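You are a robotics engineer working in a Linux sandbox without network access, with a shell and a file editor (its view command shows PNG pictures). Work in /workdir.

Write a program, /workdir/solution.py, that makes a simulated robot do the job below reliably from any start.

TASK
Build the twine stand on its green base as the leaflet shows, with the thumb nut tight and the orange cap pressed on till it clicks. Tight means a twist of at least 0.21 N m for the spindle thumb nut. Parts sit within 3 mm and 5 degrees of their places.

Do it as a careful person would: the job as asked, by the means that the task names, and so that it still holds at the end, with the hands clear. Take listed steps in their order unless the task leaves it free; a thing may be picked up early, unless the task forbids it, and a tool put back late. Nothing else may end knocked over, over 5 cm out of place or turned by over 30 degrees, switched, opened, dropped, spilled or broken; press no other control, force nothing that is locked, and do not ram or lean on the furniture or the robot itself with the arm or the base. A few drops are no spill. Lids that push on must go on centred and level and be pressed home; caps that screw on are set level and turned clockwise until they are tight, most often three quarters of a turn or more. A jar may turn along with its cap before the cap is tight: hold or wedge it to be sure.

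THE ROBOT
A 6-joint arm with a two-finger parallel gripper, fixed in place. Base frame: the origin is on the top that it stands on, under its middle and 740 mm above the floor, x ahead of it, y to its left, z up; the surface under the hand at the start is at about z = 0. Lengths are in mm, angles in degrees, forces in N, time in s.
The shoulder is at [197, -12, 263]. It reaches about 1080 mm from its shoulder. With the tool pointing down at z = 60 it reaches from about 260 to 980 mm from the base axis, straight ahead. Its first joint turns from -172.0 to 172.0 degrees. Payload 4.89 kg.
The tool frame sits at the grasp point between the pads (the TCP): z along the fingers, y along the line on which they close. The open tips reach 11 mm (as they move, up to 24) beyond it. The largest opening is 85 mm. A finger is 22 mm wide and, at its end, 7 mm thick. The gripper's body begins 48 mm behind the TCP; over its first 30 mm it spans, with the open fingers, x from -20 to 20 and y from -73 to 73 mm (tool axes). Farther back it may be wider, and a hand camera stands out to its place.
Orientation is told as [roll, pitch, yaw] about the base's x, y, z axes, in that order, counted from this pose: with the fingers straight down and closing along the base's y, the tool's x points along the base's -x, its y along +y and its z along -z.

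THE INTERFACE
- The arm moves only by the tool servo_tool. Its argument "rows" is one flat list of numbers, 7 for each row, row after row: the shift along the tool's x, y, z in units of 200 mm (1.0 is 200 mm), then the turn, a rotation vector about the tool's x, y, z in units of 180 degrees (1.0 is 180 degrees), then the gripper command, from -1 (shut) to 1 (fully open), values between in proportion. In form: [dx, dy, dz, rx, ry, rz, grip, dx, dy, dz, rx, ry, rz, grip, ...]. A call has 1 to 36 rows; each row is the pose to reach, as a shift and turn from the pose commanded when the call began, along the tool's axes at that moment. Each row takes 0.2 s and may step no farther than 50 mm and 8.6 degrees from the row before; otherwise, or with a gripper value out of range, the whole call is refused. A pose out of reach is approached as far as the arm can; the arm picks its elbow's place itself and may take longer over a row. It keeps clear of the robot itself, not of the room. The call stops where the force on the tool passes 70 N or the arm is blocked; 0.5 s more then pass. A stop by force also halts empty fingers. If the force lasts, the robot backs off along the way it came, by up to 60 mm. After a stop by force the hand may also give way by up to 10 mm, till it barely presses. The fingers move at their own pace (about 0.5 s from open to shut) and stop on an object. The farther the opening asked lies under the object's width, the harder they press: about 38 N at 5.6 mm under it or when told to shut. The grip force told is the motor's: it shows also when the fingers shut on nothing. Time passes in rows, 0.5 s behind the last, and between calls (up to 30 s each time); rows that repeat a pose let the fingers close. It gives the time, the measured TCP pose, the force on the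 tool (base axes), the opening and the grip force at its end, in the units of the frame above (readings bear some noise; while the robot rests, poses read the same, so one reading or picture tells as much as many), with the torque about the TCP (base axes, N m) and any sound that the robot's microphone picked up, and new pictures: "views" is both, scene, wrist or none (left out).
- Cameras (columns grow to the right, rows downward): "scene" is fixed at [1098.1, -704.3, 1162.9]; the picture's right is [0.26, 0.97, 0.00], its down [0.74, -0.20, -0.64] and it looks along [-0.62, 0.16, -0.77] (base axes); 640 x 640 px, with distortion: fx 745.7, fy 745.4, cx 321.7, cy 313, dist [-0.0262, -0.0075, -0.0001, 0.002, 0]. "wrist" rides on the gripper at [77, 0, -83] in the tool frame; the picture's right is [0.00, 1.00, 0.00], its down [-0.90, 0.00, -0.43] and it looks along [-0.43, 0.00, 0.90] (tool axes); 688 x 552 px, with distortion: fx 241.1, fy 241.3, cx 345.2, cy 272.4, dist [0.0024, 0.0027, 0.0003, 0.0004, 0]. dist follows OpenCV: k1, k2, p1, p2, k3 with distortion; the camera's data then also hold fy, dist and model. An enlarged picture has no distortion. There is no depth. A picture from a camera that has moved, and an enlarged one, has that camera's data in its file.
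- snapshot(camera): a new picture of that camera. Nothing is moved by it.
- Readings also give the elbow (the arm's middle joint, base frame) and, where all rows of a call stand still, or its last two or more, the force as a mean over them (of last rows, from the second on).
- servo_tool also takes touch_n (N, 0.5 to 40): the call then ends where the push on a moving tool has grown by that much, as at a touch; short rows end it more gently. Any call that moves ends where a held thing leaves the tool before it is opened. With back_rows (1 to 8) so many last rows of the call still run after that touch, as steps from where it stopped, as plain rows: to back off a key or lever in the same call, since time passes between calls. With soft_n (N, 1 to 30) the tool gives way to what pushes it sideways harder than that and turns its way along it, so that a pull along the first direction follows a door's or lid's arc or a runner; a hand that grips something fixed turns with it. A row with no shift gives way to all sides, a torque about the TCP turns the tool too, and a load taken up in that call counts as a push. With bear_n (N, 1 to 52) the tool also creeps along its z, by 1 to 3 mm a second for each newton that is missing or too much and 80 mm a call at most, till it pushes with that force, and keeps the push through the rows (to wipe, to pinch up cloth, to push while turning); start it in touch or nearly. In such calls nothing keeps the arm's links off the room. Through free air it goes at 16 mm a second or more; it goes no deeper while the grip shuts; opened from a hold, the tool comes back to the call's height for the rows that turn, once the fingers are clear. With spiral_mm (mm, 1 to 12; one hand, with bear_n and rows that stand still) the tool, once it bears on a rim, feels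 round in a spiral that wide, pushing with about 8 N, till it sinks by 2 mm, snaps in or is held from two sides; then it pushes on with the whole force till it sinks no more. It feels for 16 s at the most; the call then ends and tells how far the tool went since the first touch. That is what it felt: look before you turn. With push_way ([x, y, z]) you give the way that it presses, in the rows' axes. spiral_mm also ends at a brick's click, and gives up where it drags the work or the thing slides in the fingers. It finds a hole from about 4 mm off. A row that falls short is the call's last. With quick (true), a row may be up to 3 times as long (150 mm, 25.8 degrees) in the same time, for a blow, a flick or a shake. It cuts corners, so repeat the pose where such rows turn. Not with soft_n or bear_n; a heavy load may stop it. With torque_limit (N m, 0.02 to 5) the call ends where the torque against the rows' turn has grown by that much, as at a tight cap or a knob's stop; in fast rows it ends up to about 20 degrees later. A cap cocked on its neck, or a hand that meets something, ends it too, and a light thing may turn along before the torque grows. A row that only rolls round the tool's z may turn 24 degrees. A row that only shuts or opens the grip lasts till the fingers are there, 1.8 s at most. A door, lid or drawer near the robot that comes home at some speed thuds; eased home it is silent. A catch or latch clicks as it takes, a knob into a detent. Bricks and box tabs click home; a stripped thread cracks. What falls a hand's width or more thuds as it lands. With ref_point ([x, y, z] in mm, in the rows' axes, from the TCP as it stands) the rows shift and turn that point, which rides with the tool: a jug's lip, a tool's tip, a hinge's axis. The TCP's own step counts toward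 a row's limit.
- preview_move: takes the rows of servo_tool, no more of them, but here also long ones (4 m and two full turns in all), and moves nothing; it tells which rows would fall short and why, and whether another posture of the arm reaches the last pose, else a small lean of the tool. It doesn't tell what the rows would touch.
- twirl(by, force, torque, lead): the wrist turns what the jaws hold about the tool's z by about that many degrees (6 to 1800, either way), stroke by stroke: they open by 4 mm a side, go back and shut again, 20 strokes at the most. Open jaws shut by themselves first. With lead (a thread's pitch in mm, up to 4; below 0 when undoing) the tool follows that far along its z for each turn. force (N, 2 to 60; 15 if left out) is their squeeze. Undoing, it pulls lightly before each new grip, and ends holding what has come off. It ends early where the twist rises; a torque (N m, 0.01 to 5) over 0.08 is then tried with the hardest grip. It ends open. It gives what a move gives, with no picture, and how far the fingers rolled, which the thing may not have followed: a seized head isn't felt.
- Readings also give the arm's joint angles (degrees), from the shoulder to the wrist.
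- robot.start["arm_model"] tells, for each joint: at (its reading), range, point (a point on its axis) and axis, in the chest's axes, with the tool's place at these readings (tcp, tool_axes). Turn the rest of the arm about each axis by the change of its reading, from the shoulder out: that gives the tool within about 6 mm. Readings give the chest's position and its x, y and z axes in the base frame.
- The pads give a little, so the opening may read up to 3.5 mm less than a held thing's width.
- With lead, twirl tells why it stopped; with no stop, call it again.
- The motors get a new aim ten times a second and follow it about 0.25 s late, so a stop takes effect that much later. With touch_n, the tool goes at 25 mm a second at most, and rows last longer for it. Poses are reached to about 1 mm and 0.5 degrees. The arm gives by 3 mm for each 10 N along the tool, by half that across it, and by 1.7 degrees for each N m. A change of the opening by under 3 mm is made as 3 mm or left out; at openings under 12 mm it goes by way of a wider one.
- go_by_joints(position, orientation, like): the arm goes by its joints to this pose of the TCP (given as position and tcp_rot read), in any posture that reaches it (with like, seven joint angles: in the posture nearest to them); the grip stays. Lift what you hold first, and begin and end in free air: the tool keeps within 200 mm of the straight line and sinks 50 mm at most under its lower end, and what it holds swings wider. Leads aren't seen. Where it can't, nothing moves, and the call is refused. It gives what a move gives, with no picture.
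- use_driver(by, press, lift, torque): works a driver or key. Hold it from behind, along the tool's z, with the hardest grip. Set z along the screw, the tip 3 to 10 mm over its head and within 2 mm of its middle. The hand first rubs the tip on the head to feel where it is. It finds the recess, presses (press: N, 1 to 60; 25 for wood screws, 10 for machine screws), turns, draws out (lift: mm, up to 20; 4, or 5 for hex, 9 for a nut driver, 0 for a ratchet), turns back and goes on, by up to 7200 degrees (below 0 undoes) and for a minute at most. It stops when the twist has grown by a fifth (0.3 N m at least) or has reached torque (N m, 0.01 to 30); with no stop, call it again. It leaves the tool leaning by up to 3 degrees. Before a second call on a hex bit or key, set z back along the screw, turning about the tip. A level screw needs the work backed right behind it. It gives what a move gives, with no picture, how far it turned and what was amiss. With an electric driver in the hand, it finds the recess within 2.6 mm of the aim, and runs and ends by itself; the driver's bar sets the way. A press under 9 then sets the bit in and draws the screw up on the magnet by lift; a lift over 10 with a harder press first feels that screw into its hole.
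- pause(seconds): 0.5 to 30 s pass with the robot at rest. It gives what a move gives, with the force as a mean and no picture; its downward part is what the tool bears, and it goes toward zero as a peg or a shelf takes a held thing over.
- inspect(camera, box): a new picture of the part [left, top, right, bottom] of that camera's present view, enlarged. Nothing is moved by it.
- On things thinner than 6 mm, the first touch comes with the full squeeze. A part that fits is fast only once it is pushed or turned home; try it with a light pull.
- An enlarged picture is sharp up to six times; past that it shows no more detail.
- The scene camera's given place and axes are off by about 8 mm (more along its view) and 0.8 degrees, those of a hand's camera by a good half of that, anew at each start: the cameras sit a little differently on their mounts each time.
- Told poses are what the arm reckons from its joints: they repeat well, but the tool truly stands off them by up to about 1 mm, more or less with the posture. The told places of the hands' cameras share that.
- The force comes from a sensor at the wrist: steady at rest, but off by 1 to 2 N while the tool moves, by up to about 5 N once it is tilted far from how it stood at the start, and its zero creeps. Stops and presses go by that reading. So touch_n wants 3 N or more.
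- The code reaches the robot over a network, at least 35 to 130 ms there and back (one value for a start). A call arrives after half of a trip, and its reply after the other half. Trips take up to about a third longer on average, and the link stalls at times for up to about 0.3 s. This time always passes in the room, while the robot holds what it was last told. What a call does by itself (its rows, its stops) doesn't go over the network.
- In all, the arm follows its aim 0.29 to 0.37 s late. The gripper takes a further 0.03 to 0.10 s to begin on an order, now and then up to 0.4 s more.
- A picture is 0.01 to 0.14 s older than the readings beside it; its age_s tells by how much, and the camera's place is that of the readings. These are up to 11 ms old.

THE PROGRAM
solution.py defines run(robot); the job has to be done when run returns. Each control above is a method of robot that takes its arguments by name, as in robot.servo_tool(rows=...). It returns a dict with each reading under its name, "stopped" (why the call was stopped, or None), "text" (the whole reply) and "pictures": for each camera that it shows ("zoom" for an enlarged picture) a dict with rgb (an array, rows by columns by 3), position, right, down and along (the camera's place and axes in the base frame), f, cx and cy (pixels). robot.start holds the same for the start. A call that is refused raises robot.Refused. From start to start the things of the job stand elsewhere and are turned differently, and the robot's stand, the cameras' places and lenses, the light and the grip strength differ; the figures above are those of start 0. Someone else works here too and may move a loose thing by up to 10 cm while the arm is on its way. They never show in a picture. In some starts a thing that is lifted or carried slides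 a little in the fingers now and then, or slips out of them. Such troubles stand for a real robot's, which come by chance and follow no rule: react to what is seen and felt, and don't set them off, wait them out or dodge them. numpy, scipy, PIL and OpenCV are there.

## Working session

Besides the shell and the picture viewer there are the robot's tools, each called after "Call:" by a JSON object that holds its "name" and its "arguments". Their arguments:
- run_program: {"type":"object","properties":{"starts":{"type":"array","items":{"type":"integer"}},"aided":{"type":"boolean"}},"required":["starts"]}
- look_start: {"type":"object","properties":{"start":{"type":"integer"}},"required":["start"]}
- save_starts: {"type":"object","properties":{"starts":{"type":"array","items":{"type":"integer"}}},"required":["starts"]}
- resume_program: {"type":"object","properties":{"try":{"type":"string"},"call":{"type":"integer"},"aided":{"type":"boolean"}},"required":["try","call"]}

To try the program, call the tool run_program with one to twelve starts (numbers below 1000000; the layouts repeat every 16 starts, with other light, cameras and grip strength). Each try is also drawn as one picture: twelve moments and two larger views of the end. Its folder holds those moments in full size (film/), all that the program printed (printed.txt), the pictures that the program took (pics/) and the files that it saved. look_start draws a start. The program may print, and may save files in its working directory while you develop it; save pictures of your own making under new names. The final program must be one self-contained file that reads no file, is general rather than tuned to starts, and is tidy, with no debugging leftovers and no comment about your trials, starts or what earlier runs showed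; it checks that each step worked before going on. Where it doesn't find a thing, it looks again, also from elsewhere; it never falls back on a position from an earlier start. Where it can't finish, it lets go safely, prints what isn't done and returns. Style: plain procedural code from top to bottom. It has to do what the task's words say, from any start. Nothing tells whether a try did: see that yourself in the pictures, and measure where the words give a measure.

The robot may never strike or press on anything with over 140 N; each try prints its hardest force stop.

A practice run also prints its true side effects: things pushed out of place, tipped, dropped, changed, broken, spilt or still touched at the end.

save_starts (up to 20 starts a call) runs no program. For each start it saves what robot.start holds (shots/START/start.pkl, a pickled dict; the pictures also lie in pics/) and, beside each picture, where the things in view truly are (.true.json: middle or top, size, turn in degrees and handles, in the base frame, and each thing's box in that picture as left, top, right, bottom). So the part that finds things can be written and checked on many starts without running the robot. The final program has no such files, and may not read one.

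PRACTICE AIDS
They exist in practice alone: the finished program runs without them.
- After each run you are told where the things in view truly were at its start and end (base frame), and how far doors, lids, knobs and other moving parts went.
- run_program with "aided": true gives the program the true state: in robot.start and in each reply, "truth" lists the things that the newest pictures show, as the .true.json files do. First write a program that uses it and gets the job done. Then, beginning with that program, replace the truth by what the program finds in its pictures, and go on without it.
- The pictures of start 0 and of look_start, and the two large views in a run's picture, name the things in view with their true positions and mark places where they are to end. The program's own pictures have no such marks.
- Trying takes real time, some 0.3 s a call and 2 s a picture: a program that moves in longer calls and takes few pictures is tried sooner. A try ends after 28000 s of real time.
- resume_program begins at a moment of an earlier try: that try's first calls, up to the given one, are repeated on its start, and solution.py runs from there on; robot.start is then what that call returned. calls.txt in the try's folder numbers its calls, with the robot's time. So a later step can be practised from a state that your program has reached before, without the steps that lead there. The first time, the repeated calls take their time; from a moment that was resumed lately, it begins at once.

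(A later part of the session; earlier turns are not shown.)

View /tmp/sc0.png

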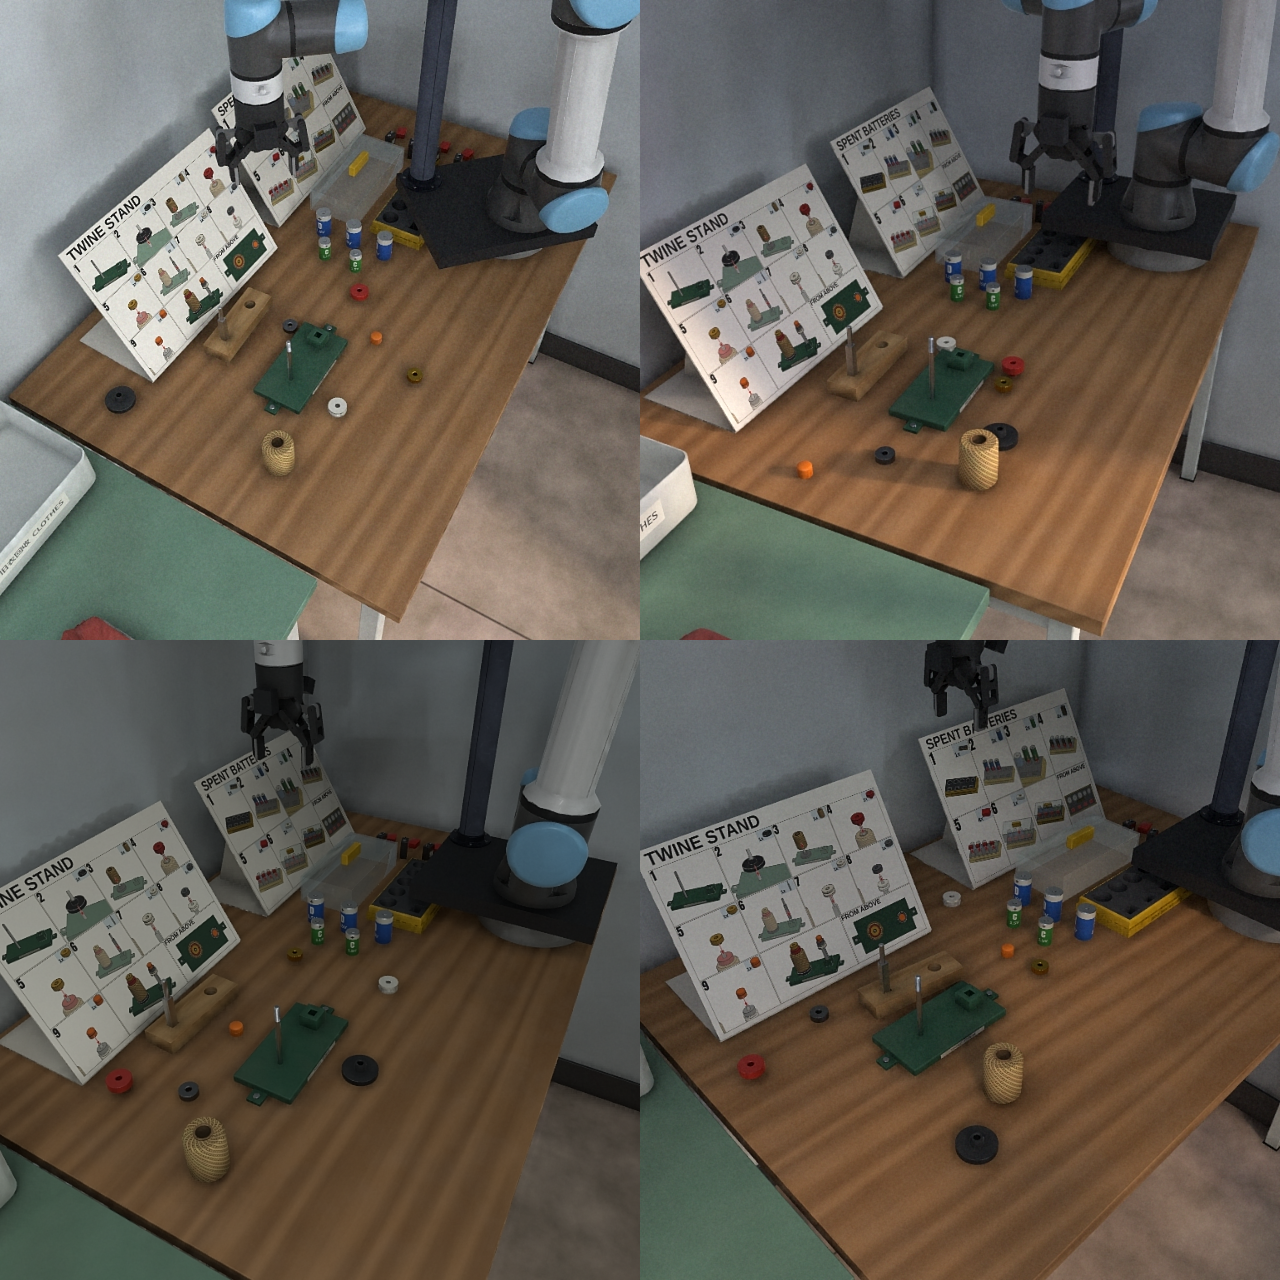

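View /tmp/sc1.png

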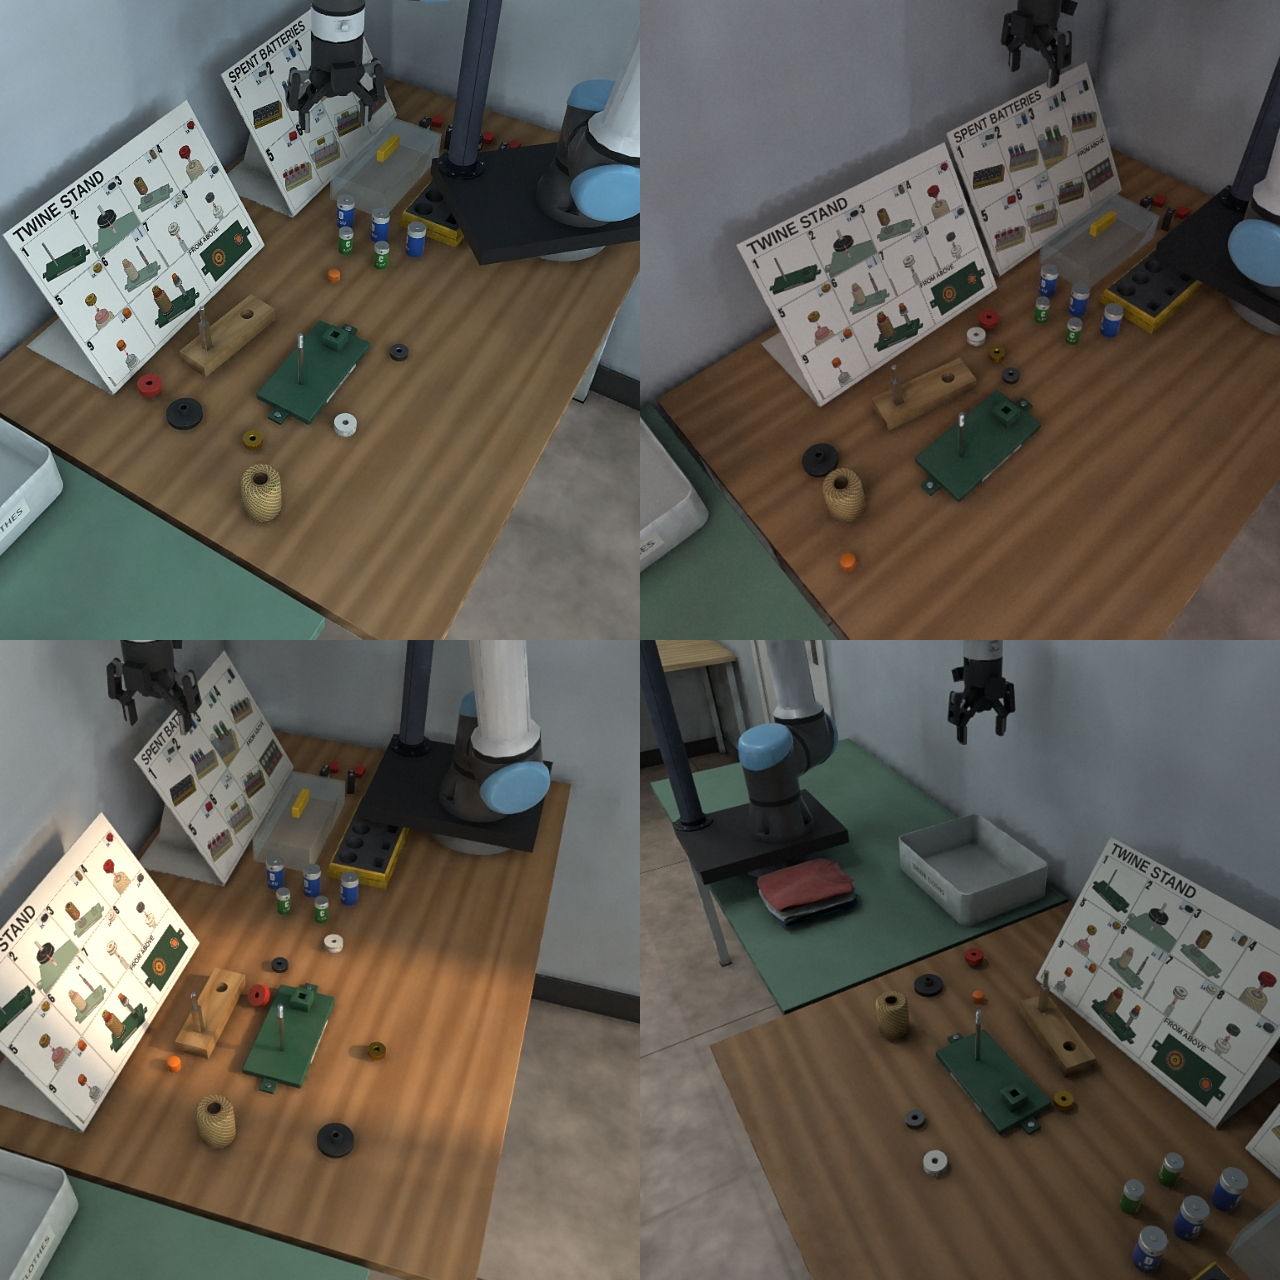

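View /tmp/sc2.png

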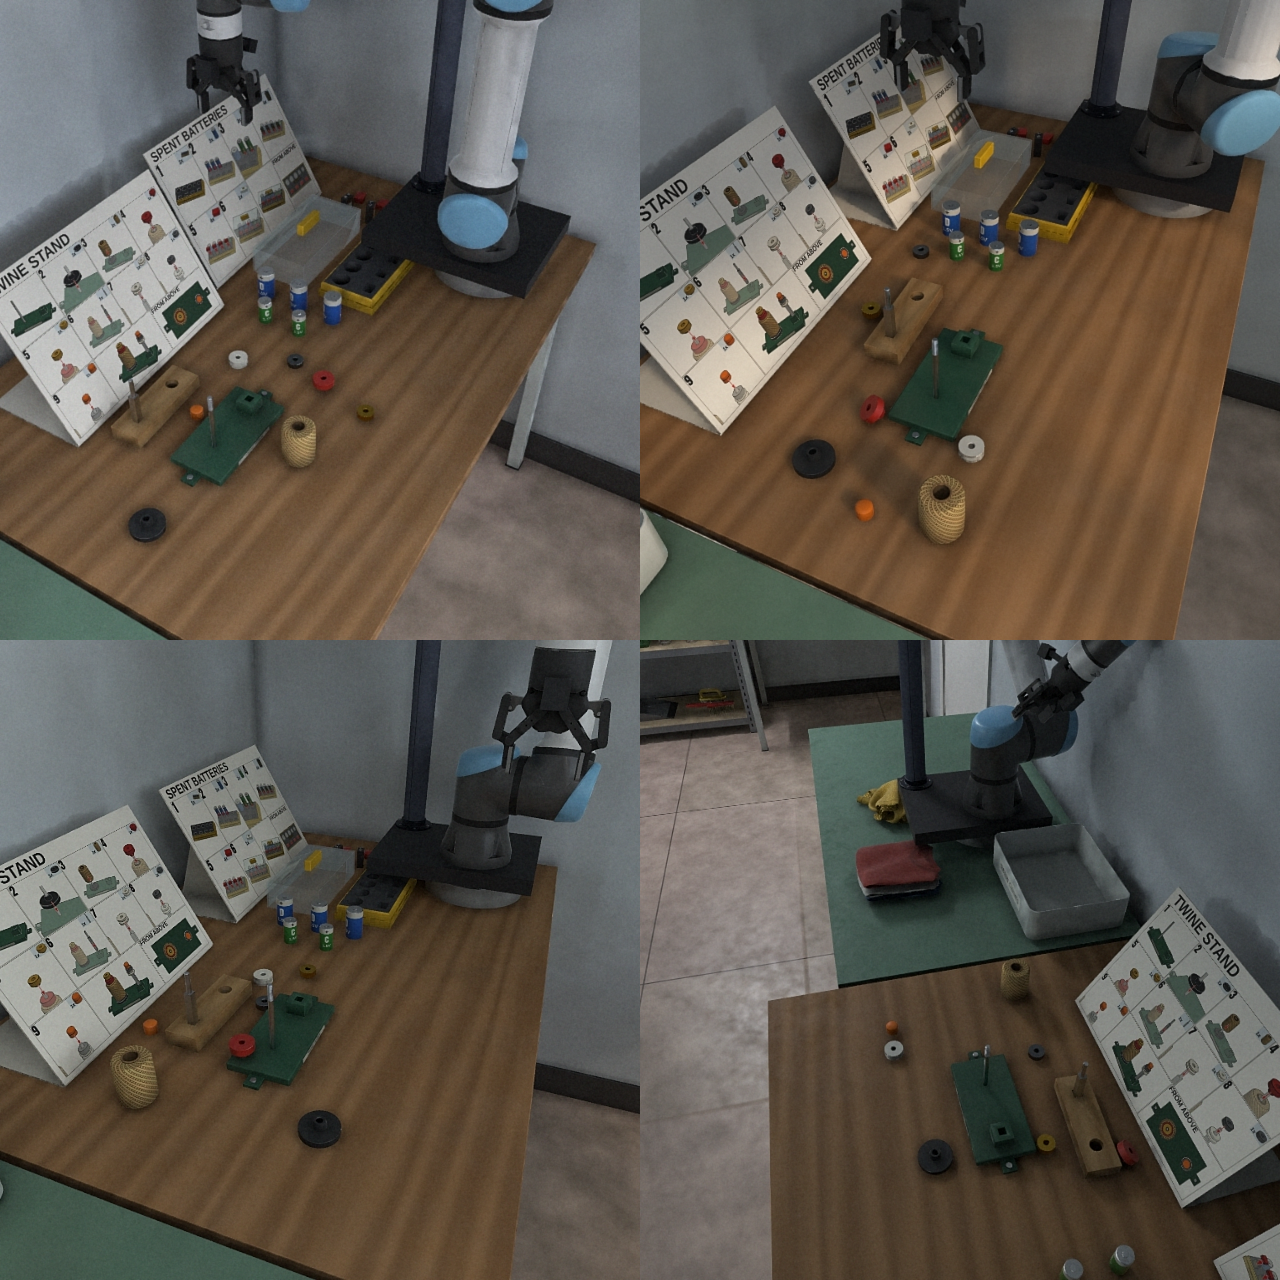

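View /tmp/sc3.png

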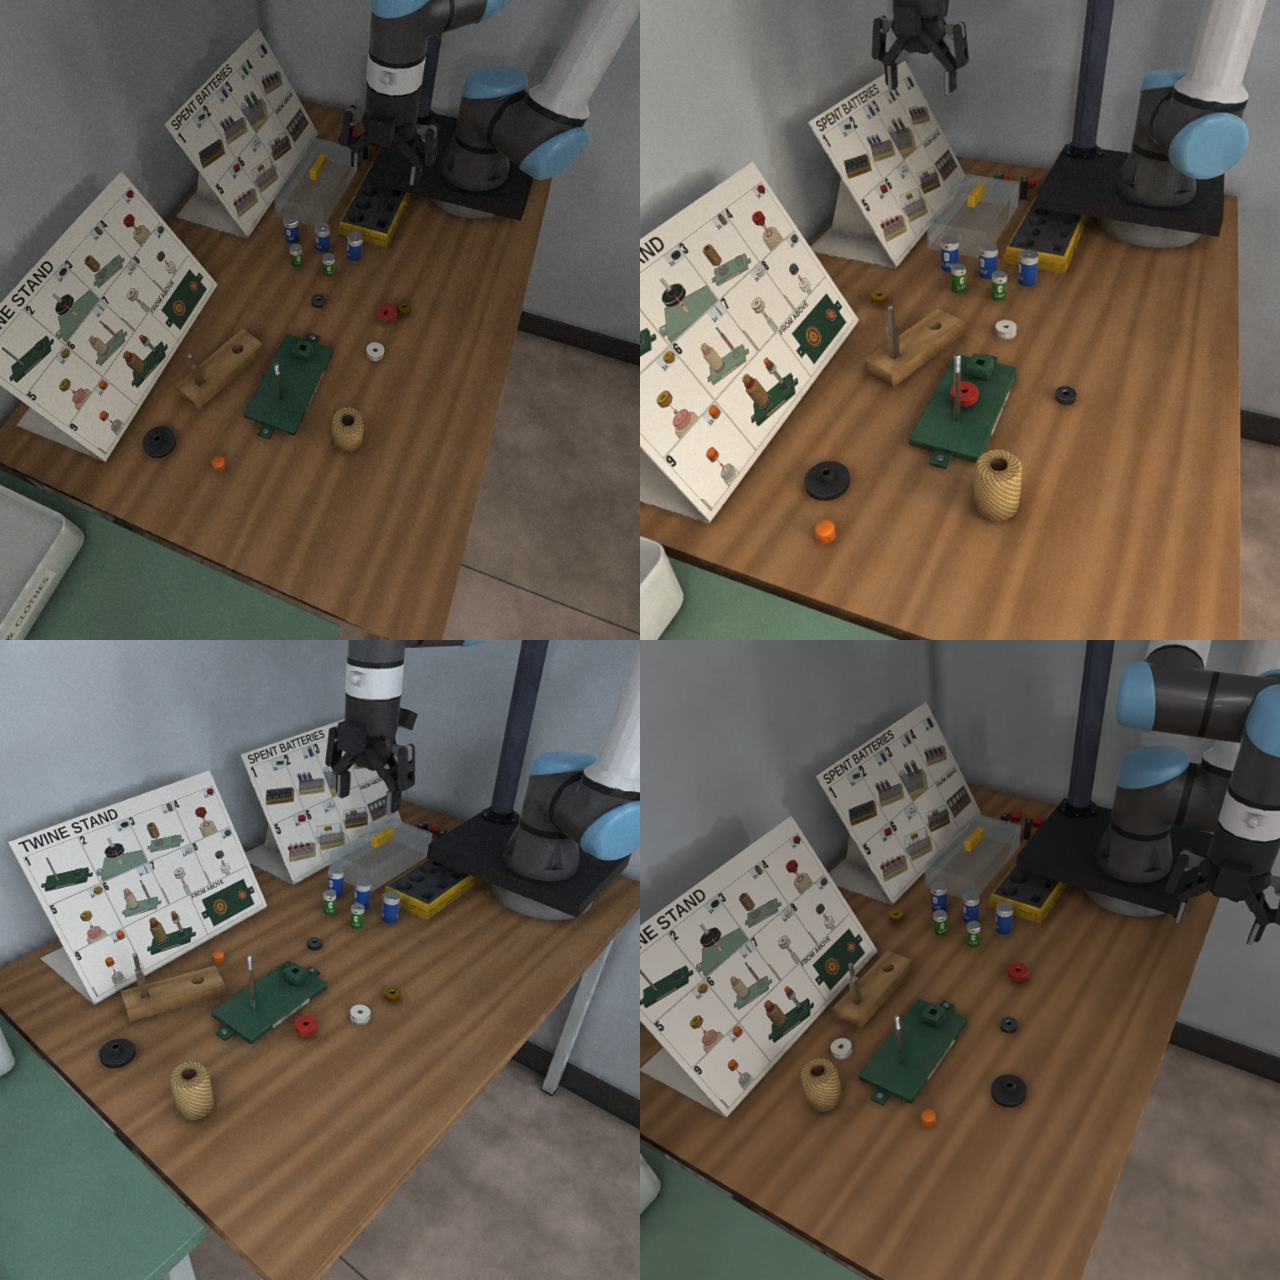

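```bash
cd /workdir; python3 -c "
import pickle,json
for s in range(16):
    d=pickle.load(open(f'shots/{s}/start.pkl','rb'))
    print('==',s,d['position'],d['tcp_rot'],d['joint angles'],'cam',d['pictures']['scene']['position'],d['pictures']['scene']['f'],d['pictures']['wrist']['f'],d['pictures']['wrist']['rgb'].shape)
    T={}
    for c in ('scene','wrist'):
        for t in json.load(open(f'shots/{s}/pics/000_{c}.true.json'))['things']:
            T[(t['name'],tuple(t['centre']))]=t
    for t in T.values():
        if 'battery' in t['name']: continue
        print('   ',t['name'].ljust(22),t['centre'],t['size'],t['yaw'],t['tilt'],t['foot_top_z'],{k:v for k,v in t.items() if k not in ('name','centre','size','yaw','tilt','foot_top_z','box')} or '')
"
```

```text
== 0 [146.2, -553.4, 388.9] [0.0, 0.0, 0.0] [-95.0, 7.5, 0.0, 90.3, 97.8, 90.0, -95.0] cam [1098.1 -704.3 1162.9] 745.7 241.1 (552, 688, 3)
    spool carrier          [250.0, -877.0, 11.0] [56.0, 56.0, 21.0] -90.0 0 [0.0, 21.0] 
    twine spool            [456.0, -621.0, 37.0] [54.0, 54.0, 74.0] 56.0 0 [0.0, 74.0] 
    centring cone          [123.0, -373.0, 12.0] [38.0, 38.0, 23.0] 177.0 0 [0.0, 23.0] 
    square guide post      [173.0, -663.0, 61.0] [12.0, 12.0, 110.0] 137.0 0 [6.0, 116.0] 
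    guide pulley           [375.0, -493.0, 7.0] [34.0, 34.0, 14.0] 119.0 0 [0.0, 14.0] 
    drag weight            [164.0, -530.0, 6.0] [30.0, 30.0, 11.0] -128.0 0 [0.0, 11.0] 
    spindle thumb nut      [348.0, -333.0, 8.0] [30.0, 30.0, 16.0] 30.0 0 [0.0, 16.0] 
    post cap               [241.0, -375.0, 9.0] [22.0, 22.0, 18.0] -166.0 0 [0.0, 18.0] 
    twine stand leaflet    [13.0, -724.0, 133.0] [420.0, 193.0, 265.0] 133.0 0 [0.0, 265.0] 
    drilled beech block    [136.0, -629.0, 13.0] [170.0, 56.0, 26.0] 137.0 0 [0.0, 26.0] 
== 1 [604.8, -30.3, 355.5] [0.2, -0.1, -0.1] [-17.5, 6.4, 0.0, 96.5, 102.9, 89.8, -17.4] cam [1655.8  314.7  807.5] 848.4 241.1 (552, 688, 3)
    spool carrier          [738.0, -58.0, 11.0] [56.0, 56.0, 21.0] -54.0 0 [0.0, 21.0] 
    twine spool            [833.0, -50.0, 37.0] [54.0, 54.0, 74.0] -88.0 0 [0.0, 74.0] 
    centring cone          [570.0, -105.0, 12.0] [38.0, 38.0, 23.0] -46.0 0 [0.0, 23.0] 
    square guide post      [714.0, -328.0, 61.0] [12.0, 12.0, 110.0] -180.0 0 [6.0, 116.0] 
    guide pulley           [548.0, -240.0, 7.0] [34.0, 34.0, 14.0] -49.0 0 [0.0, 14.0] 
    drag weight            [849.0, -191.0, 6.0] [30.0, 30.0, 11.0] -118.0 0 [0.0, 11.0] 
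    spindle thumb nut      [618.0, -102.0, 8.0] [30.0, 30.0, 16.0] 56.0 0 [0.0, 16.0] 
    post cap               [927.0, -278.0, 9.0] [22.0, 22.0, 18.0] 131.0 0 [0.0, 18.0] 
== 2 [264.1, -422.9, 350.0] [0.0, 0.0, 0.0] [-80.8, -4.1, 0.0, 108.1, 104.0, 90.0, -80.8] cam [1151.1  131.3  703.4] 622.3 241.1 (552, 688, 3)
    spool carrier          [554.0, -128.0, 11.0] [56.0, 56.0, 21.0] -108.0 0 [0.0, 21.0] 
    twine spool            [797.0, -231.0, 37.0] [54.0, 54.0, 74.0] -102.0 0 [0.0, 74.0] 
    centring cone          [750.0, -427.0, 12.0] [38.0, 38.0, 23.0] 101.0 0 [0.0, 23.0] 
    square guide post      [623.0, -429.0, 61.0] [12.0, 12.0, 110.0] 177.0 0 [6.0, 116.0] 
    guide pulley           [349.0, -170.0, 7.0] [34.0, 34.0, 14.0] -7.0 0 [0.0, 14.0] 
    drag weight            [711.0, -331.0, 6.0] [30.0, 30.0, 11.0] -21.0 0 [0.0, 11.0] 
    spindle thumb nut      [352.0, -359.0, 8.0] [30.0, 30.0, 16.0] -119.0 0 [0.0, 16.0] 
    post cap               [570.0, -343.0, 9.0] [22.0, 22.0, 18.0] 166.0 0 [0.0, 18.0] 
    twine stand leaflet    [565.0, -577.0, 133.0] [420.0, 193.0, 265.0] 180.0 0 [0.0, 265.0] 
== 3 [399.2, -421.2, 360.4] [0.0, 0.0, 0.0] [-65.5, 5.6, 0.0, 96.7, 102.3, 90.0, -65.4] cam [1201.   415.   780.1] 734.5 241.1 (552, 688, 3)
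    spool carrier          [781.0, 10.0, 11.0] [56.0, 56.0, 21.0] 67.0 0 [0.0, 21.0] 
    twine spool            [688.0, -34.0, 37.0] [54.0, 54.0, 74.0] 146.0 0 [0.0, 74.0] 
    centring cone          [924.0, -302.0, 12.0] [38.0, 38.0, 23.0] -25.0 0 [0.0, 23.0] 
    square guide post      [686.0, -293.0, 61.0] [12.0, 12.0, 110.0] 173.0 0 [6.0, 116.0] 
    guide pulley           [413.0, -430.0, 7.0] [34.0, 34.0, 14.0] -86.0 0 [0.0, 14.0] 
    drag weight            [783.0, -338.0, 6.0] [30.0, 30.0, 11.0] 127.0 0 [0.0, 11.0] 
    spindle thumb nut      [451.0, -174.0, 8.0] [30.0, 30.0, 16.0] 16.0 0 [0.0, 16.0] 
    post cap               [455.0, -245.0, 9.0] [22.0, 22.0, 18.0] 142.0 0 [0.0, 18.0] 
    twine stand leaflet    [714.0, -484.0, 133.0] [420.0, 193.0, 265.0] 179.0 0 [0.0, 265.0] 
== 4 [40.3, -449.2, 319.4] [0.0, 0.0, 0.0] [-109.9, -5.7, 0.0, 114.2, 108.5, 90.0, -109.9] cam [1126.5 -728.  1045.6] 848.4 241.1 (552, 688, 3)
    spool carrier          [307.0, -747.0, 11.0] [56.0, 56.0, 21.0] 49.0 0 [0.0, 21.0] 
    twine spool            [493.0, -660.0, 37.0] [54.0, 54.0, 74.0] -5.0 0 [0.0, 74.0] 
    centring cone          [248.0, -794.0, 12.0] [38.0, 38.0, 23.0] -141.0 0 [0.0, 23.0] 
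    square guide post      [195.0, -695.0, 61.0] [12.0, 12.0, 110.0] 127.0 0 [6.0, 116.0] 
    guide pulley           [384.0, -511.0, 7.0] [34.0, 34.0, 14.0] 139.0 0 [0.0, 14.0] 
    drag weight            [259.0, -388.0, 6.0] [30.0, 30.0, 11.0] -95.0 0 [0.0, 11.0] 
    spindle thumb nut      [383.0, -654.0, 8.0] [30.0, 30.0, 16.0] 34.0 0 [0.0, 16.0] 
    post cap               [60.0, -450.0, 9.0] [22.0, 22.0, 18.0] 44.0 0 [0.0, 18.0] 
    drilled beech block    [164.0, -656.0, 13.0] [170.0, 56.0, 26.0] 127.0 0 [0.0, 26.0] 
    twine stand leaflet    [27.0, -772.0, 133.0] [420.0, 193.0, 265.0] 135.0 0 [0.0, 265.0] 
== 5 [176.7, -532.0, 338.1] [0.0, 0.0, -0.1] [-91.9, 6.8, 0.0, 98.7, 105.5, 90.0, -91.8] cam [1072.8  188.4  878.1] 638.1 241.1 (552, 688, 3)
    spool carrier          [865.0, -341.0, 11.0] [56.0, 56.0, 21.0] -15.0 0 [0.0, 21.0] 
    twine spool            [882.0, -251.0, 37.0] [54.0, 54.0, 74.0] -53.0 0 [0.0, 74.0] 
    centring cone          [465.0, -357.0, 12.0] [38.0, 38.0, 23.0] 59.0 0 [0.0, 23.0] 
    square guide post      [712.0, -329.0, 61.0] [12.0, 12.0, 110.0] 166.0 0 [6.0, 116.0] 
    guide pulley           [507.0, -349.0, 7.0] [34.0, 34.0, 14.0] 122.0 0 [0.0, 14.0] 
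    drag weight            [528.0, -244.0, 6.0] [30.0, 30.0, 11.0] -3.0 0 [0.0, 11.0] 
    spindle thumb nut      [512.0, -293.0, 8.0] [30.0, 30.0, 16.0] -102.0 0 [0.0, 16.0] 
    post cap               [934.0, -181.0, 9.0] [22.0, 22.0, 18.0] 85.0 0 [0.0, 18.0] 
== 6 [424.1, -483.5, 397.3] [0.0, 0.0, 0.0] [-65.8, 13.6, 0.0, 81.7, 95.4, 90.0, -65.7] cam [1473.1  120.6 1131. ] 848.4 241.1 (552, 688, 3)
    spool carrier          [832.0, -58.0, 11.0] [56.0, 56.0, 21.0] 127.0 0 [0.0, 21.0] 
    twine spool            [875.0, -231.0, 37.0] [54.0, 54.0, 74.0] -138.0 0 [0.0, 74.0] 
    centring cone          [606.0, -261.0, 13.0] [38.0, 38.0, 23.0] 92.0 45 [-14.0, 40.0] 
    square guide post      [714.0, -327.0, 61.0] [12.0, 12.0, 110.0] -180.0 0 [6.0, 116.0] 
    guide pulley           [443.0, -180.0, 7.0] [34.0, 34.0, 14.0] 41.0 0 [0.0, 14.0] 
    drag weight            [522.0, -256.0, 6.0] [30.0, 30.0, 11.0] -160.0 0 [0.0, 11.0] 
    spindle thumb nut      [657.0, -42.0, 8.0] [30.0, 30.0, 16.0] -126.0 0 [0.0, 16.0] 
    post cap               [780.0, -345.0, 9.0] [22.0, 22.0, 18.0] -165.0 0 [0.0, 18.0] 
    twine stand leaflet    [723.0, -516.0, 133.0] [420.0, 193.0, 265.0] 178.0 0 [0.0, 265.0] 
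== 7 [364.6, 361.7, 349.1] [0.0, 0.0, 0.0] [33.5, -3.6, 0.0, 107.7, 104.1, 90.0, 33.4] cam [1411.7 -356.1  797.9] 627.4 241.1 (552, 688, 3)
    spool carrier          [633.0, 66.0, 11.0] [56.0, 56.0, 21.0] 26.0 0 [0.0, 21.0] 
    twine spool            [697.0, -42.0, 37.0] [54.0, 54.0, 74.0] -89.0 0 [0.0, 74.0] 
    centring cone          [619.0, 180.0, 12.0] [38.0, 38.0, 23.0] -74.0 0 [0.0, 23.0] 
    square guide post      [819.0, 195.0, 61.0] [12.0, 12.0, 110.0] -10.0 0 [6.0, 116.0] 
    guide pulley           [970.0, -119.0, 7.0] [34.0, 34.0, 14.0] 95.0 0 [0.0, 14.0] 
    drag weight            [888.0, -106.0, 6.0] [30.0, 30.0, 11.0] -159.0 0 [0.0, 11.0] 
    spindle thumb nut      [986.0, 106.0, 8.0] [30.0, 30.0, 16.0] -35.0 0 [0.0, 16.0] 
    post cap               [715.0, 126.0, 9.0] [22.0, 22.0, 18.0] 64.0 0 [0.0, 18.0] 
    clothes basket         [365.0, 338.0, 43.0] [300.0, 230.0, 85.0] 0.0 0 [0.0, 85.0] 
== 8 [279.3, -440.7, 354.7] [-0.1, 0.0, 0.0] [-79.3, -1.0, 0.0, 104.5, 103.5, 90.1, -79.3] cam [1414.9  406.  1045.8] 848.4 241.1 (552, 688, 3)
    spool carrier          [876.0, -190.0, 11.0] [56.0, 56.0, 21.0] -118.0 0 [0.0, 21.0] 
    twine spool            [644.0, -66.0, 37.0] [54.0, 54.0, 74.0] 88.0 0 [0.0, 74.0] 
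    centring cone          [485.0, -111.0, 12.0] [38.0, 38.0, 23.0] -89.0 0 [0.0, 23.0] 
    square guide post      [729.0, -325.0, 61.0] [12.0, 12.0, 110.0] -179.0 0 [6.0, 116.0] 
    guide pulley           [509.0, -275.0, 7.0] [34.0, 34.0, 14.0] -72.0 0 [0.0, 14.0] 
    drag weight            [458.0, -185.0, 6.0] [30.0, 30.0, 11.0] 97.0 0 [0.0, 11.0] 
    spindle thumb nut      [511.0, -14.0, 8.0] [30.0, 30.0, 16.0] -19.0 0 [0.0, 16.0] 
    post cap               [654.0, -262.0, 9.0] [22.0, 22.0, 18.0] -7.0 0 [0.0, 18.0] 
    twine stand leaflet    [603.0, -483.0, 133.0] [420.0, 193.0, 265.0] -179.0 0 [0.0, 265.0] 
== 9 [444.7, -307.4, 339.6] [0.0, -0.1, 0.0] [-54.4, -0.4, 0.0, 106.2, 105.8, 89.9, -54.4] cam [1260.    91.1  743.4] 675.6 241.1 (552, 688, 3)
    spool carrier          [858.0, -293.0, 11.0] [56.0, 56.0, 21.0] 31.0 0 [0.0, 21.0] 
    twine spool            [876.0, -101.0, 37.0] [54.0, 54.0, 74.0] 120.0 0 [0.0, 74.0] 
    centring cone          [760.0, -255.0, 13.0] [38.0, 38.0, 23.0] -161.0 45 [-11.0, 38.0] 
    square guide post      [628.0, -299.0, 61.0] [12.0, 12.0, 110.0] -179.0 0 [6.0, 116.0] 
    guide pulley           [762.0, -110.0, 7.0] [34.0, 34.0, 14.0] -15.0 0 [0.0, 14.0] 
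    drag weight            [401.0, -359.0, 6.0] [30.0, 30.0, 11.0] 78.0 0 [0.0, 11.0] 
    spindle thumb nut      [578.0, -362.0, 8.0] [30.0, 30.0, 16.0] 174.0 0 [0.0, 16.0] 
    post cap               [899.0, -195.0, 9.0] [22.0, 22.0, 18.0] -62.0 0 [0.0, 18.0] 
    drilled beech block    [578.0, -300.0, 13.0] [170.0, 56.0, 26.0] -179.0 0 [0.0, 26.0] 
    twine stand leaflet    [665.0, -526.0, 133.0] [420.0, 193.0, 265.0] -180.0 0 [0.0, 265.0] 
== 10 [427.9, 111.6, 388.1] [0.0, 0.0, 0.0] [-3.5, -17.7, 0.0, 113.2, 95.4, 90.0, -3.5] cam [1333.4  124.1  603.1] 607.2 241.1 (552, 688, 3)
    spool carrier          [820.0, -70.0, 11.0] [56.0, 56.0, 21.0] 174.0 0 [0.0, 21.0] 
    twine spool            [852.0, -324.0, 37.0] [54.0, 54.0, 74.0] -29.0 0 [0.0, 74.0] 
    centring cone          [734.0, -223.0, 26.0] [38.0, 38.0, 23.0] -37.0 0 [14.0, 37.0] 
    square guide post      [706.0, -322.0, 61.0] [12.0, 12.0, 110.0] 177.0 0 [6.0, 116.0] 
    guide pulley           [529.0, -288.0, 7.0] [34.0, 34.0, 14.0] 66.0 0 [0.0, 14.0] 
    drag weight            [597.0, -253.0, 6.0] [30.0, 30.0, 11.0] -97.0 0 [0.0, 11.0] 
    spindle thumb nut      [487.0, -219.0, 8.0] [30.0, 30.0, 16.0] 107.0 0 [0.0, 16.0] 
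    post cap               [722.0, -391.0, 9.0] [22.0, 22.0, 18.0] 176.0 0 [0.0, 18.0] 
== 11 [127.4, 56.0, 352.8] [-22.6, 32.4, 14.1] [13.2, -41.2, 0.0, 129.5, 56.2, 113.1, -0.9] cam [1301.5 -380.6  888.1] 584.8 241.1 (552, 688, 3)
    spool carrier          [901.0, -322.0, 11.0] [56.0, 56.0, 21.0] -62.0 0 [0.0, 21.0] 
    twine spool            [593.0, -98.0, 37.0] [54.0, 54.0, 74.0] -17.0 0 [0.0, 74.0] 
    centring cone          [969.0, -28.0, 13.0] [38.0, 38.0, 23.0] -36.0 45 [-14.0, 40.0] 
    square guide post      [855.0, -67.0, 61.0] [12.0, 12.0, 110.0] -3.0 0 [6.0, 116.0] 
    guide pulley           [685.0, -355.0, 7.0] [34.0, 34.0, 14.0] 92.0 0 [0.0, 14.0] 
    drag weight            [746.0, -102.0, 6.0] [30.0, 30.0, 11.0] 32.0 0 [0.0, 11.0] 
    spindle thumb nut      [923.0, -145.0, 8.0] [30.0, 30.0, 16.0] 80.0 0 [0.0, 16.0] 
    post cap               [634.0, -351.0, 9.0] [22.0, 22.0, 18.0] -83.0 0 [0.0, 18.0] 
    clothes basket         [315.0, 88.0, 43.0] [300.0, 230.0, 85.0] 0.0 0 [0.0, 85.0] 
    folded red t-shirt     [184.0, -265.0, 50.0] [180.0, 199.0, 20.0] 0.0 0 [38.0, 63.0] 
== 12 [425.2, -108.4, 339.7] [-0.1, 0.0, -0.1] [-37.1, -17.2, 0.0, 120.1, 102.9, 90.0, -37.0] cam [1120.4   74.1  894.7] 555.8 241.1 (552, 688, 3)
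    spool carrier          [859.0, -352.0, 11.0] [56.0, 56.0, 21.0] -165.0 0 [0.0, 21.0] 
    twine spool            [730.0, -52.0, 37.0] [54.0, 54.0, 74.0] 96.0 0 [0.0, 74.0] 
    centring cone          [452.0, -66.0, 13.0] [38.0, 38.0, 23.0] 8.0 45 [-14.0, 40.0] 
    square guide post      [736.0, -336.0, 61.0] [12.0, 12.0, 110.0] 161.0 0 [6.0, 116.0] 
    guide pulley           [544.0, -63.0, 7.0] [34.0, 34.0, 14.0] -39.0 0 [0.0, 14.0] 
    drag weight            [468.0, -212.0, 6.0] [30.0, 30.0, 11.0] 174.0 0 [0.0, 11.0] 
    spindle thumb nut      [424.0, -42.0, 8.0] [30.0, 30.0, 16.0] 125.0 0 [0.0, 16.0] 
    post cap               [855.0, -236.0, 9.0] [22.0, 22.0, 18.0] 135.0 0 [0.0, 18.0] 
== 13 [365.3, -368.3, 351.8] [0.0, 0.0, 0.0] [-66.6, -2.9, 0.0, 106.7, 103.8, 90.0, -66.5] cam [1308.1   13.   651.2] 651.6 241.1 (552, 688, 3)
    spool carrier          [851.0, -309.0, 11.0] [56.0, 56.0, 21.0] 37.0 0 [0.0, 21.0] 
    twine spool            [814.0, -100.0, 37.0] [54.0, 54.0, 74.0] 176.0 0 [0.0, 74.0] 
    centring cone          [671.0, -190.0, 26.0] [38.0, 38.0, 23.0] 80.0 0 [14.0, 37.0] 
    square guide post      [621.0, -318.0, 61.0] [12.0, 12.0, 110.0] 161.0 0 [6.0, 116.0] 
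    guide pulley           [478.0, -183.0, 7.0] [34.0, 34.0, 14.0] 125.0 0 [0.0, 14.0] 
    drag weight            [599.0, -59.0, 6.0] [30.0, 30.0, 11.0] -125.0 0 [0.0, 11.0] 
    spindle thumb nut      [466.0, -414.0, 8.0] [30.0, 30.0, 16.0] -146.0 0 [0.0, 16.0] 
    post cap               [921.0, -274.0, 9.0] [22.0, 22.0, 18.0] 172.0 0 [0.0, 18.0] 
    drilled beech block    [573.0, -301.0, 13.0] [170.0, 56.0, 26.0] 161.0 0 [0.0, 26.0] 
== 14 [507.6, -120.5, 349.6] [0.0, 0.0, 0.0] [-31.9, -4.8, 0.0, 108.8, 103.9, 90.0, -31.8] cam [1181.7  387.8  712.8] 600.5 241.1 (552, 688, 3)
    spool carrier          [917.0, -279.0, 11.0] [56.0, 56.0, 21.0] -27.0 0 [0.0, 21.0] 
    twine spool            [897.0, -107.0, 37.0] [54.0, 54.0, 74.0] -159.0 0 [0.0, 74.0] 
    centring cone          [677.0, -91.0, 12.0] [38.0, 38.0, 23.0] 63.0 0 [0.0, 23.0] 
    square guide post      [817.0, -341.0, 61.0] [12.0, 12.0, 110.0] 157.0 0 [6.0, 116.0] 
    guide pulley           [588.0, -48.0, 7.0] [34.0, 34.0, 14.0] 169.0 0 [0.0, 14.0] 
    drag weight            [491.0, -241.0, 6.0] [30.0, 30.0, 11.0] 61.0 0 [0.0, 11.0] 
    spindle thumb nut      [513.0, -36.0, 8.0] [30.0, 30.0, 16.0] -108.0 0 [0.0, 16.0] 
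    post cap               [650.0, -344.0, 9.0] [22.0, 22.0, 18.0] -123.0 0 [0.0, 18.0] 
== 15 [440.8, 191.0, 295.4] [0.0, 0.0, 0.0] [8.2, -7.8, 0.0, 119.7, 111.9, 90.0, 8.2] cam [1139.2  189.5  821. ] 617.8 241.1 (552, 688, 3)
    spool carrier          [617.0, -14.0, 11.0] [56.0, 56.0, 21.0] 34.0 0 [0.0, 21.0] 
    twine spool            [761.0, -263.0, 37.0] [54.0, 54.0, 74.0] -66.0 0 [0.0, 74.0] 
    centring cone          [379.0, -105.0, 12.0] [38.0, 38.0, 23.0] 176.0 0 [0.0, 23.0] 
    square guide post      [585.0, -322.0, 61.0] [12.0, 12.0, 110.0] 179.0 0 [6.0, 116.0] 
    guide pulley           [673.0, -295.0, 7.0] [34.0, 34.0, 14.0] -58.0 0 [0.0, 14.0] 
    drag weight            [495.0, -70.0, 6.0] [30.0, 30.0, 11.0] -105.0 0 [0.0, 11.0] 
    spindle thumb nut      [339.0, -398.0, 8.0] [30.0, 30.0, 16.0] -159.0 0 [0.0, 16.0] 
    post cap               [720.0, -100.0, 9.0] [22.0, 22.0, 18.0] -15.0 0 [0.0, 18.0] 
```

```bash
cd /workdir; cat > solution.py <<'EOF'
import numpy as np, cv2
def run(robot):
    n=0
    for box in ([0,120,300,420],[0,190,130,320],[100,160,230,290],[170,130,300,260],[30,280,160,410],[120,250,250,380],[190,220,320,350],[200,290,380,470],[330,370,420,470]):
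        r=robot.inspect(camera='scene',box=box)
        print(r['text'], {k:(v if k!='rgb' else v.shape) for k,v in r['pictures']['zoom'].items()})
EOF
```

```text
(no output)
```

Call:
{"name": "run_program", "arguments": {"starts": [3]}}

```text
start 3: the program ran to its end; ended at 1 s after 9 calls; force stops 0; side effects: none; picture: runs/002_start3/film.png
truly, at the start (base frame, mm): spool carrier middle [781.0, 10.0, 11.0], turned 67.0 degrees; twine spool middle [688.0, -34.0, 37.0], turned 146.0 degrees; centring cone middle [924.0, -302.0, 12.0], turned -25.0 degrees; square guide post middle [686.0, -293.0, 61.0], turned 173.0 degrees; guide pulley middle [413.0, -430.0, 7.0], turned -86.0 degrees; drag weight middle [783.0, -338.0, 6.0], turned 127.0 degrees; spindle thumb nut middle [451.0, -174.0, 8.0], turned 16.0 degrees; post cap middle [455.0, -245.0, 9.0], turned 142.0 degrees; large round battery middle [316.0, -338.0, 31.0], turned -180.0 degrees; medium round battery middle [382.0, -298.0, 25.0], turned -130.0 degrees; large round battery middle [316.0, -263.0, 31.0], turned 155.0 degrees; battery leaflet middle [144.0, -527.0, 133.0], turned -180.0 degrees; medium round battery middle [382.0, -223.0, 25.0], turned -155.0 degrees; battery case lid middle [144.0, -343.0, 43.0], turned -180.0 degrees; large round battery middle [316.0, -188.0, 31.0], turned 130.0 degrees; twine stand leaflet middle [714.0, -484.0, 133.0], turned 179.0 degrees
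truly, at the end (base frame, mm): spool carrier middle [781.0, 10.0, 11.0], turned 67.0 degrees; twine spool middle [688.0, -34.0, 37.0], turned 146.0 degrees; centring cone middle [924.0, -302.0, 12.0], turned -25.0 degrees; square guide post middle [686.0, -293.0, 61.0], turned 173.0 degrees; guide pulley middle [413.0, -430.0, 7.0], turned -86.0 degrees; drag weight middle [783.0, -338.0, 6.0], turned 127.0 degrees; spindle thumb nut middle [451.0, -174.0, 8.0], turned 16.0 degrees; post cap middle [455.0, -245.0, 9.0], turned 142.0 degrees; large round battery middle [316.0, -338.0, 31.0], turned -180.0 degrees; medium round battery middle [382.0, -298.0, 25.0], turned -130.0 degrees; large round battery middle [316.0, -263.0, 31.0], turned 155.0 degrees; battery leaflet middle [144.0, -527.0, 133.0], turned -180.0 degrees; medium round battery middle [382.0, -223.0, 25.0], turned -155.0 degrees; large round battery middle [316.0, -188.0, 31.0], turned 130.0 degrees; battery case lid middle [144.0, -343.0, 43.0], turned -180.0 degrees; twine stand leaflet middle [714.0, -484.0, 133.0], turned 179.0 degrees
 1549.3, 'cx': 685.7, 'cy': 411.6, 'age_s': 0.125, 'rgb': (640, 640, 3)}
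4.84 times; it has an f, cx and cy of its own {'position': array([1201. ,  415. ,  780.1]), 'right': array([-0.729 ,  0.6845,  0.    ]), 'down': array([ 0.416 ,  0.4431, -0.7941]), 'along': array([-0.5435, -0.5789, -0.6078]), 'f': 3554.7, 'cx': 1570.9, 'cy': 602.8, 'age_s': 0.102, 'rgb': (640, 640, 3)}
4.88 times; it has an f, cx and cy of its own {'position': array([1201. ,  415. ,  780.1]), 'right': array([-0.729 ,  0.6845,  0.    ]), 'down': array([ 0.416 ,  0.4431, -0.7941]), 'along': array([-0.5435, -0.5789, -0.6078]), 'f': 3584.1, 'cx': 1087.8, 'cy': 751.4, 'age_s': 0.125, 'rgb': (640, 640, 3)}
4.90 times; it has an f, cx and cy of its own {'position': array([1201. ,  415. ,  780.1]), 'right': array([-0.729 ,  0.6845,  0.    ]), 'down': array([ 0.416 ,  0.4431, -0.7941]), 'along': array([-0.5435, -0.5789, -0.6078]), 'f': 3595.5, 'cx': 746.1, 'cy': 899.5, 'age_s': 0.105, 'rgb': (640, 640, 3)}
4.86 times; it has an f, cx and cy of its own {'position': array([1201. ,  415. ,  780.1]), 'right': array([-0.729 ,  0.6845,  0.    ]), 'down': array([ 0.416 ,  0.4431, -0.7941]), 'along': array([-0.5435, -0.5789, -0.6078]), 'f': 3568.2, 'cx': 1427.7, 'cy': 163.2, 'age_s': 0.128, 'rgb': (640, 640, 3)}
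4.90 times; it has an f, cx and cy of its own {'position': array([1201. ,  415. ,  780.1]), 'right': array([-0.729 ,  0.6845,  0.    ]), 'down': array([ 0.416 ,  0.4431, -0.7941]), 'along': array([-0.5435, -0.5789, -0.6078]), 'f': 3595.5, 'cx': 991.3, 'cy': 309.9, 'age_s': 0.119, 'rgb': (640, 640, 3)}
4.91 times; it has an f, cx and cy of its own {'position': array([1201. ,  415. ,  780.1]), 'right': array([-0.729 ,  0.6845,  0.    ]), 'down': array([ 0.416 ,  0.4431, -0.7941]), 'along': array([-0.5435, -0.5789, -0.6078]), 'f': 3607.0, 'cx': 648.1, 'cy': 457.7, 'age_s': 0.109, 'rgb': (640, 640, 3)}
3.55 times; it has an f, cx and cy of its own {'position': array([1201. ,  415. ,  780.1]), 'right': array([-0.729 ,  0.6845,  0.    ]), 'down': array([ 0.416 ,  0.4431, -0.7941]), 'along': array([-0.5435, -0.5789, -0.6078]), 'f': 2604.1, 'cx': 433.1, 'cy': 81.5, 'age_s': 0.099, 'rgb': (640, 640, 3)}
6.39 times; it has an f, cx and cy of its own {'position': array([1201. ,  415. ,  780.1]), 'right': array([-0.729 ,  0.6845,  0.    ]), 'down': array([ 0.416 ,  0.4431, -0.7941]), 'along': array([-0.5435, -0.5789, -0.6078]), 'f': 4690.4, 'cx': -20.3, 'cy': -364.3, 'age_s': 0.099, 'rgb': (640, 640, 3)}
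```

```bash
cd /workdir; ls -R runs/002_start3; cat runs/002_start3/calls.txt; cat > /workdir/mont.py <<'EOF'
import sys
from PIL import Image, ImageDraw
def mont(files,out,cols=2,size=None):
    ims=[Image.open(f).convert('RGB') for f in files]
    if size: ims=[i.resize((size,int(i.height*size/i.width)),Image.LANCZOS) for i in ims]
    w=max(i.width for i in ims);h=max(i.height for i in ims)
    rows=(len(ims)+cols-1)//cols
    M=Image.new('RGB',(w*cols,h*rows))
    for k,i in enumerate(ims):
        ImageDraw.Draw(i).text((3,3),files[k].split('/')[-1],fill=(255,255,0))
        M.paste(i,((k%cols)*w,(k//cols)*h))
    M.save(out)
if __name__=='__main__':
    mont(sys.argv[4:],sys.argv[1],int(sys.argv[2]),int(sys.argv[3]) or None)
EOF
python3 mont.py /tmp/m.png 3 0 runs/002_start3/pics/00[2-7]*zoom*.png; python3 mont.py /tmp/m2.png 2 0 runs/002_start3/pics/00[18]*zoom*.png
```

```text
runs/002_start3:
calls.txt
film
film.png
pics
printed.txt
solution.py

runs/002_start3/film:
00_0s.png
01_0s.png
02_0s.png
03_0s.png
04_0s.png
05_0s.png
06_1s.png
07_1s.png
08_1s.png
09_1s.png
10_1s.png
11_1s.png

runs/002_start3/pics:
000_scene.json
000_scene.png
000_wrist.json
000_wrist.png
001_zoom.json
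001_zoom.png
002_zoom.json
002_zoom.png
003_zoom.json
003_zoom.png
004_zoom.json
004_zoom.png
005_zoom.json
005_zoom.png
006_zoom.json
006_zoom.png
007_zoom.json
007_zoom.png
008_zoom.json
008_zoom.png
009_zoom.json
009_zoom.png
1 0.1 s inspect
2 0.2 s inspect
3 0.3 s inspect
4 0.4 s inspect
5 0.5 s inspect
6 0.5 s inspect
7 0.6 s inspect
8 0.7 s inspect
9 0.8 s inspect
```

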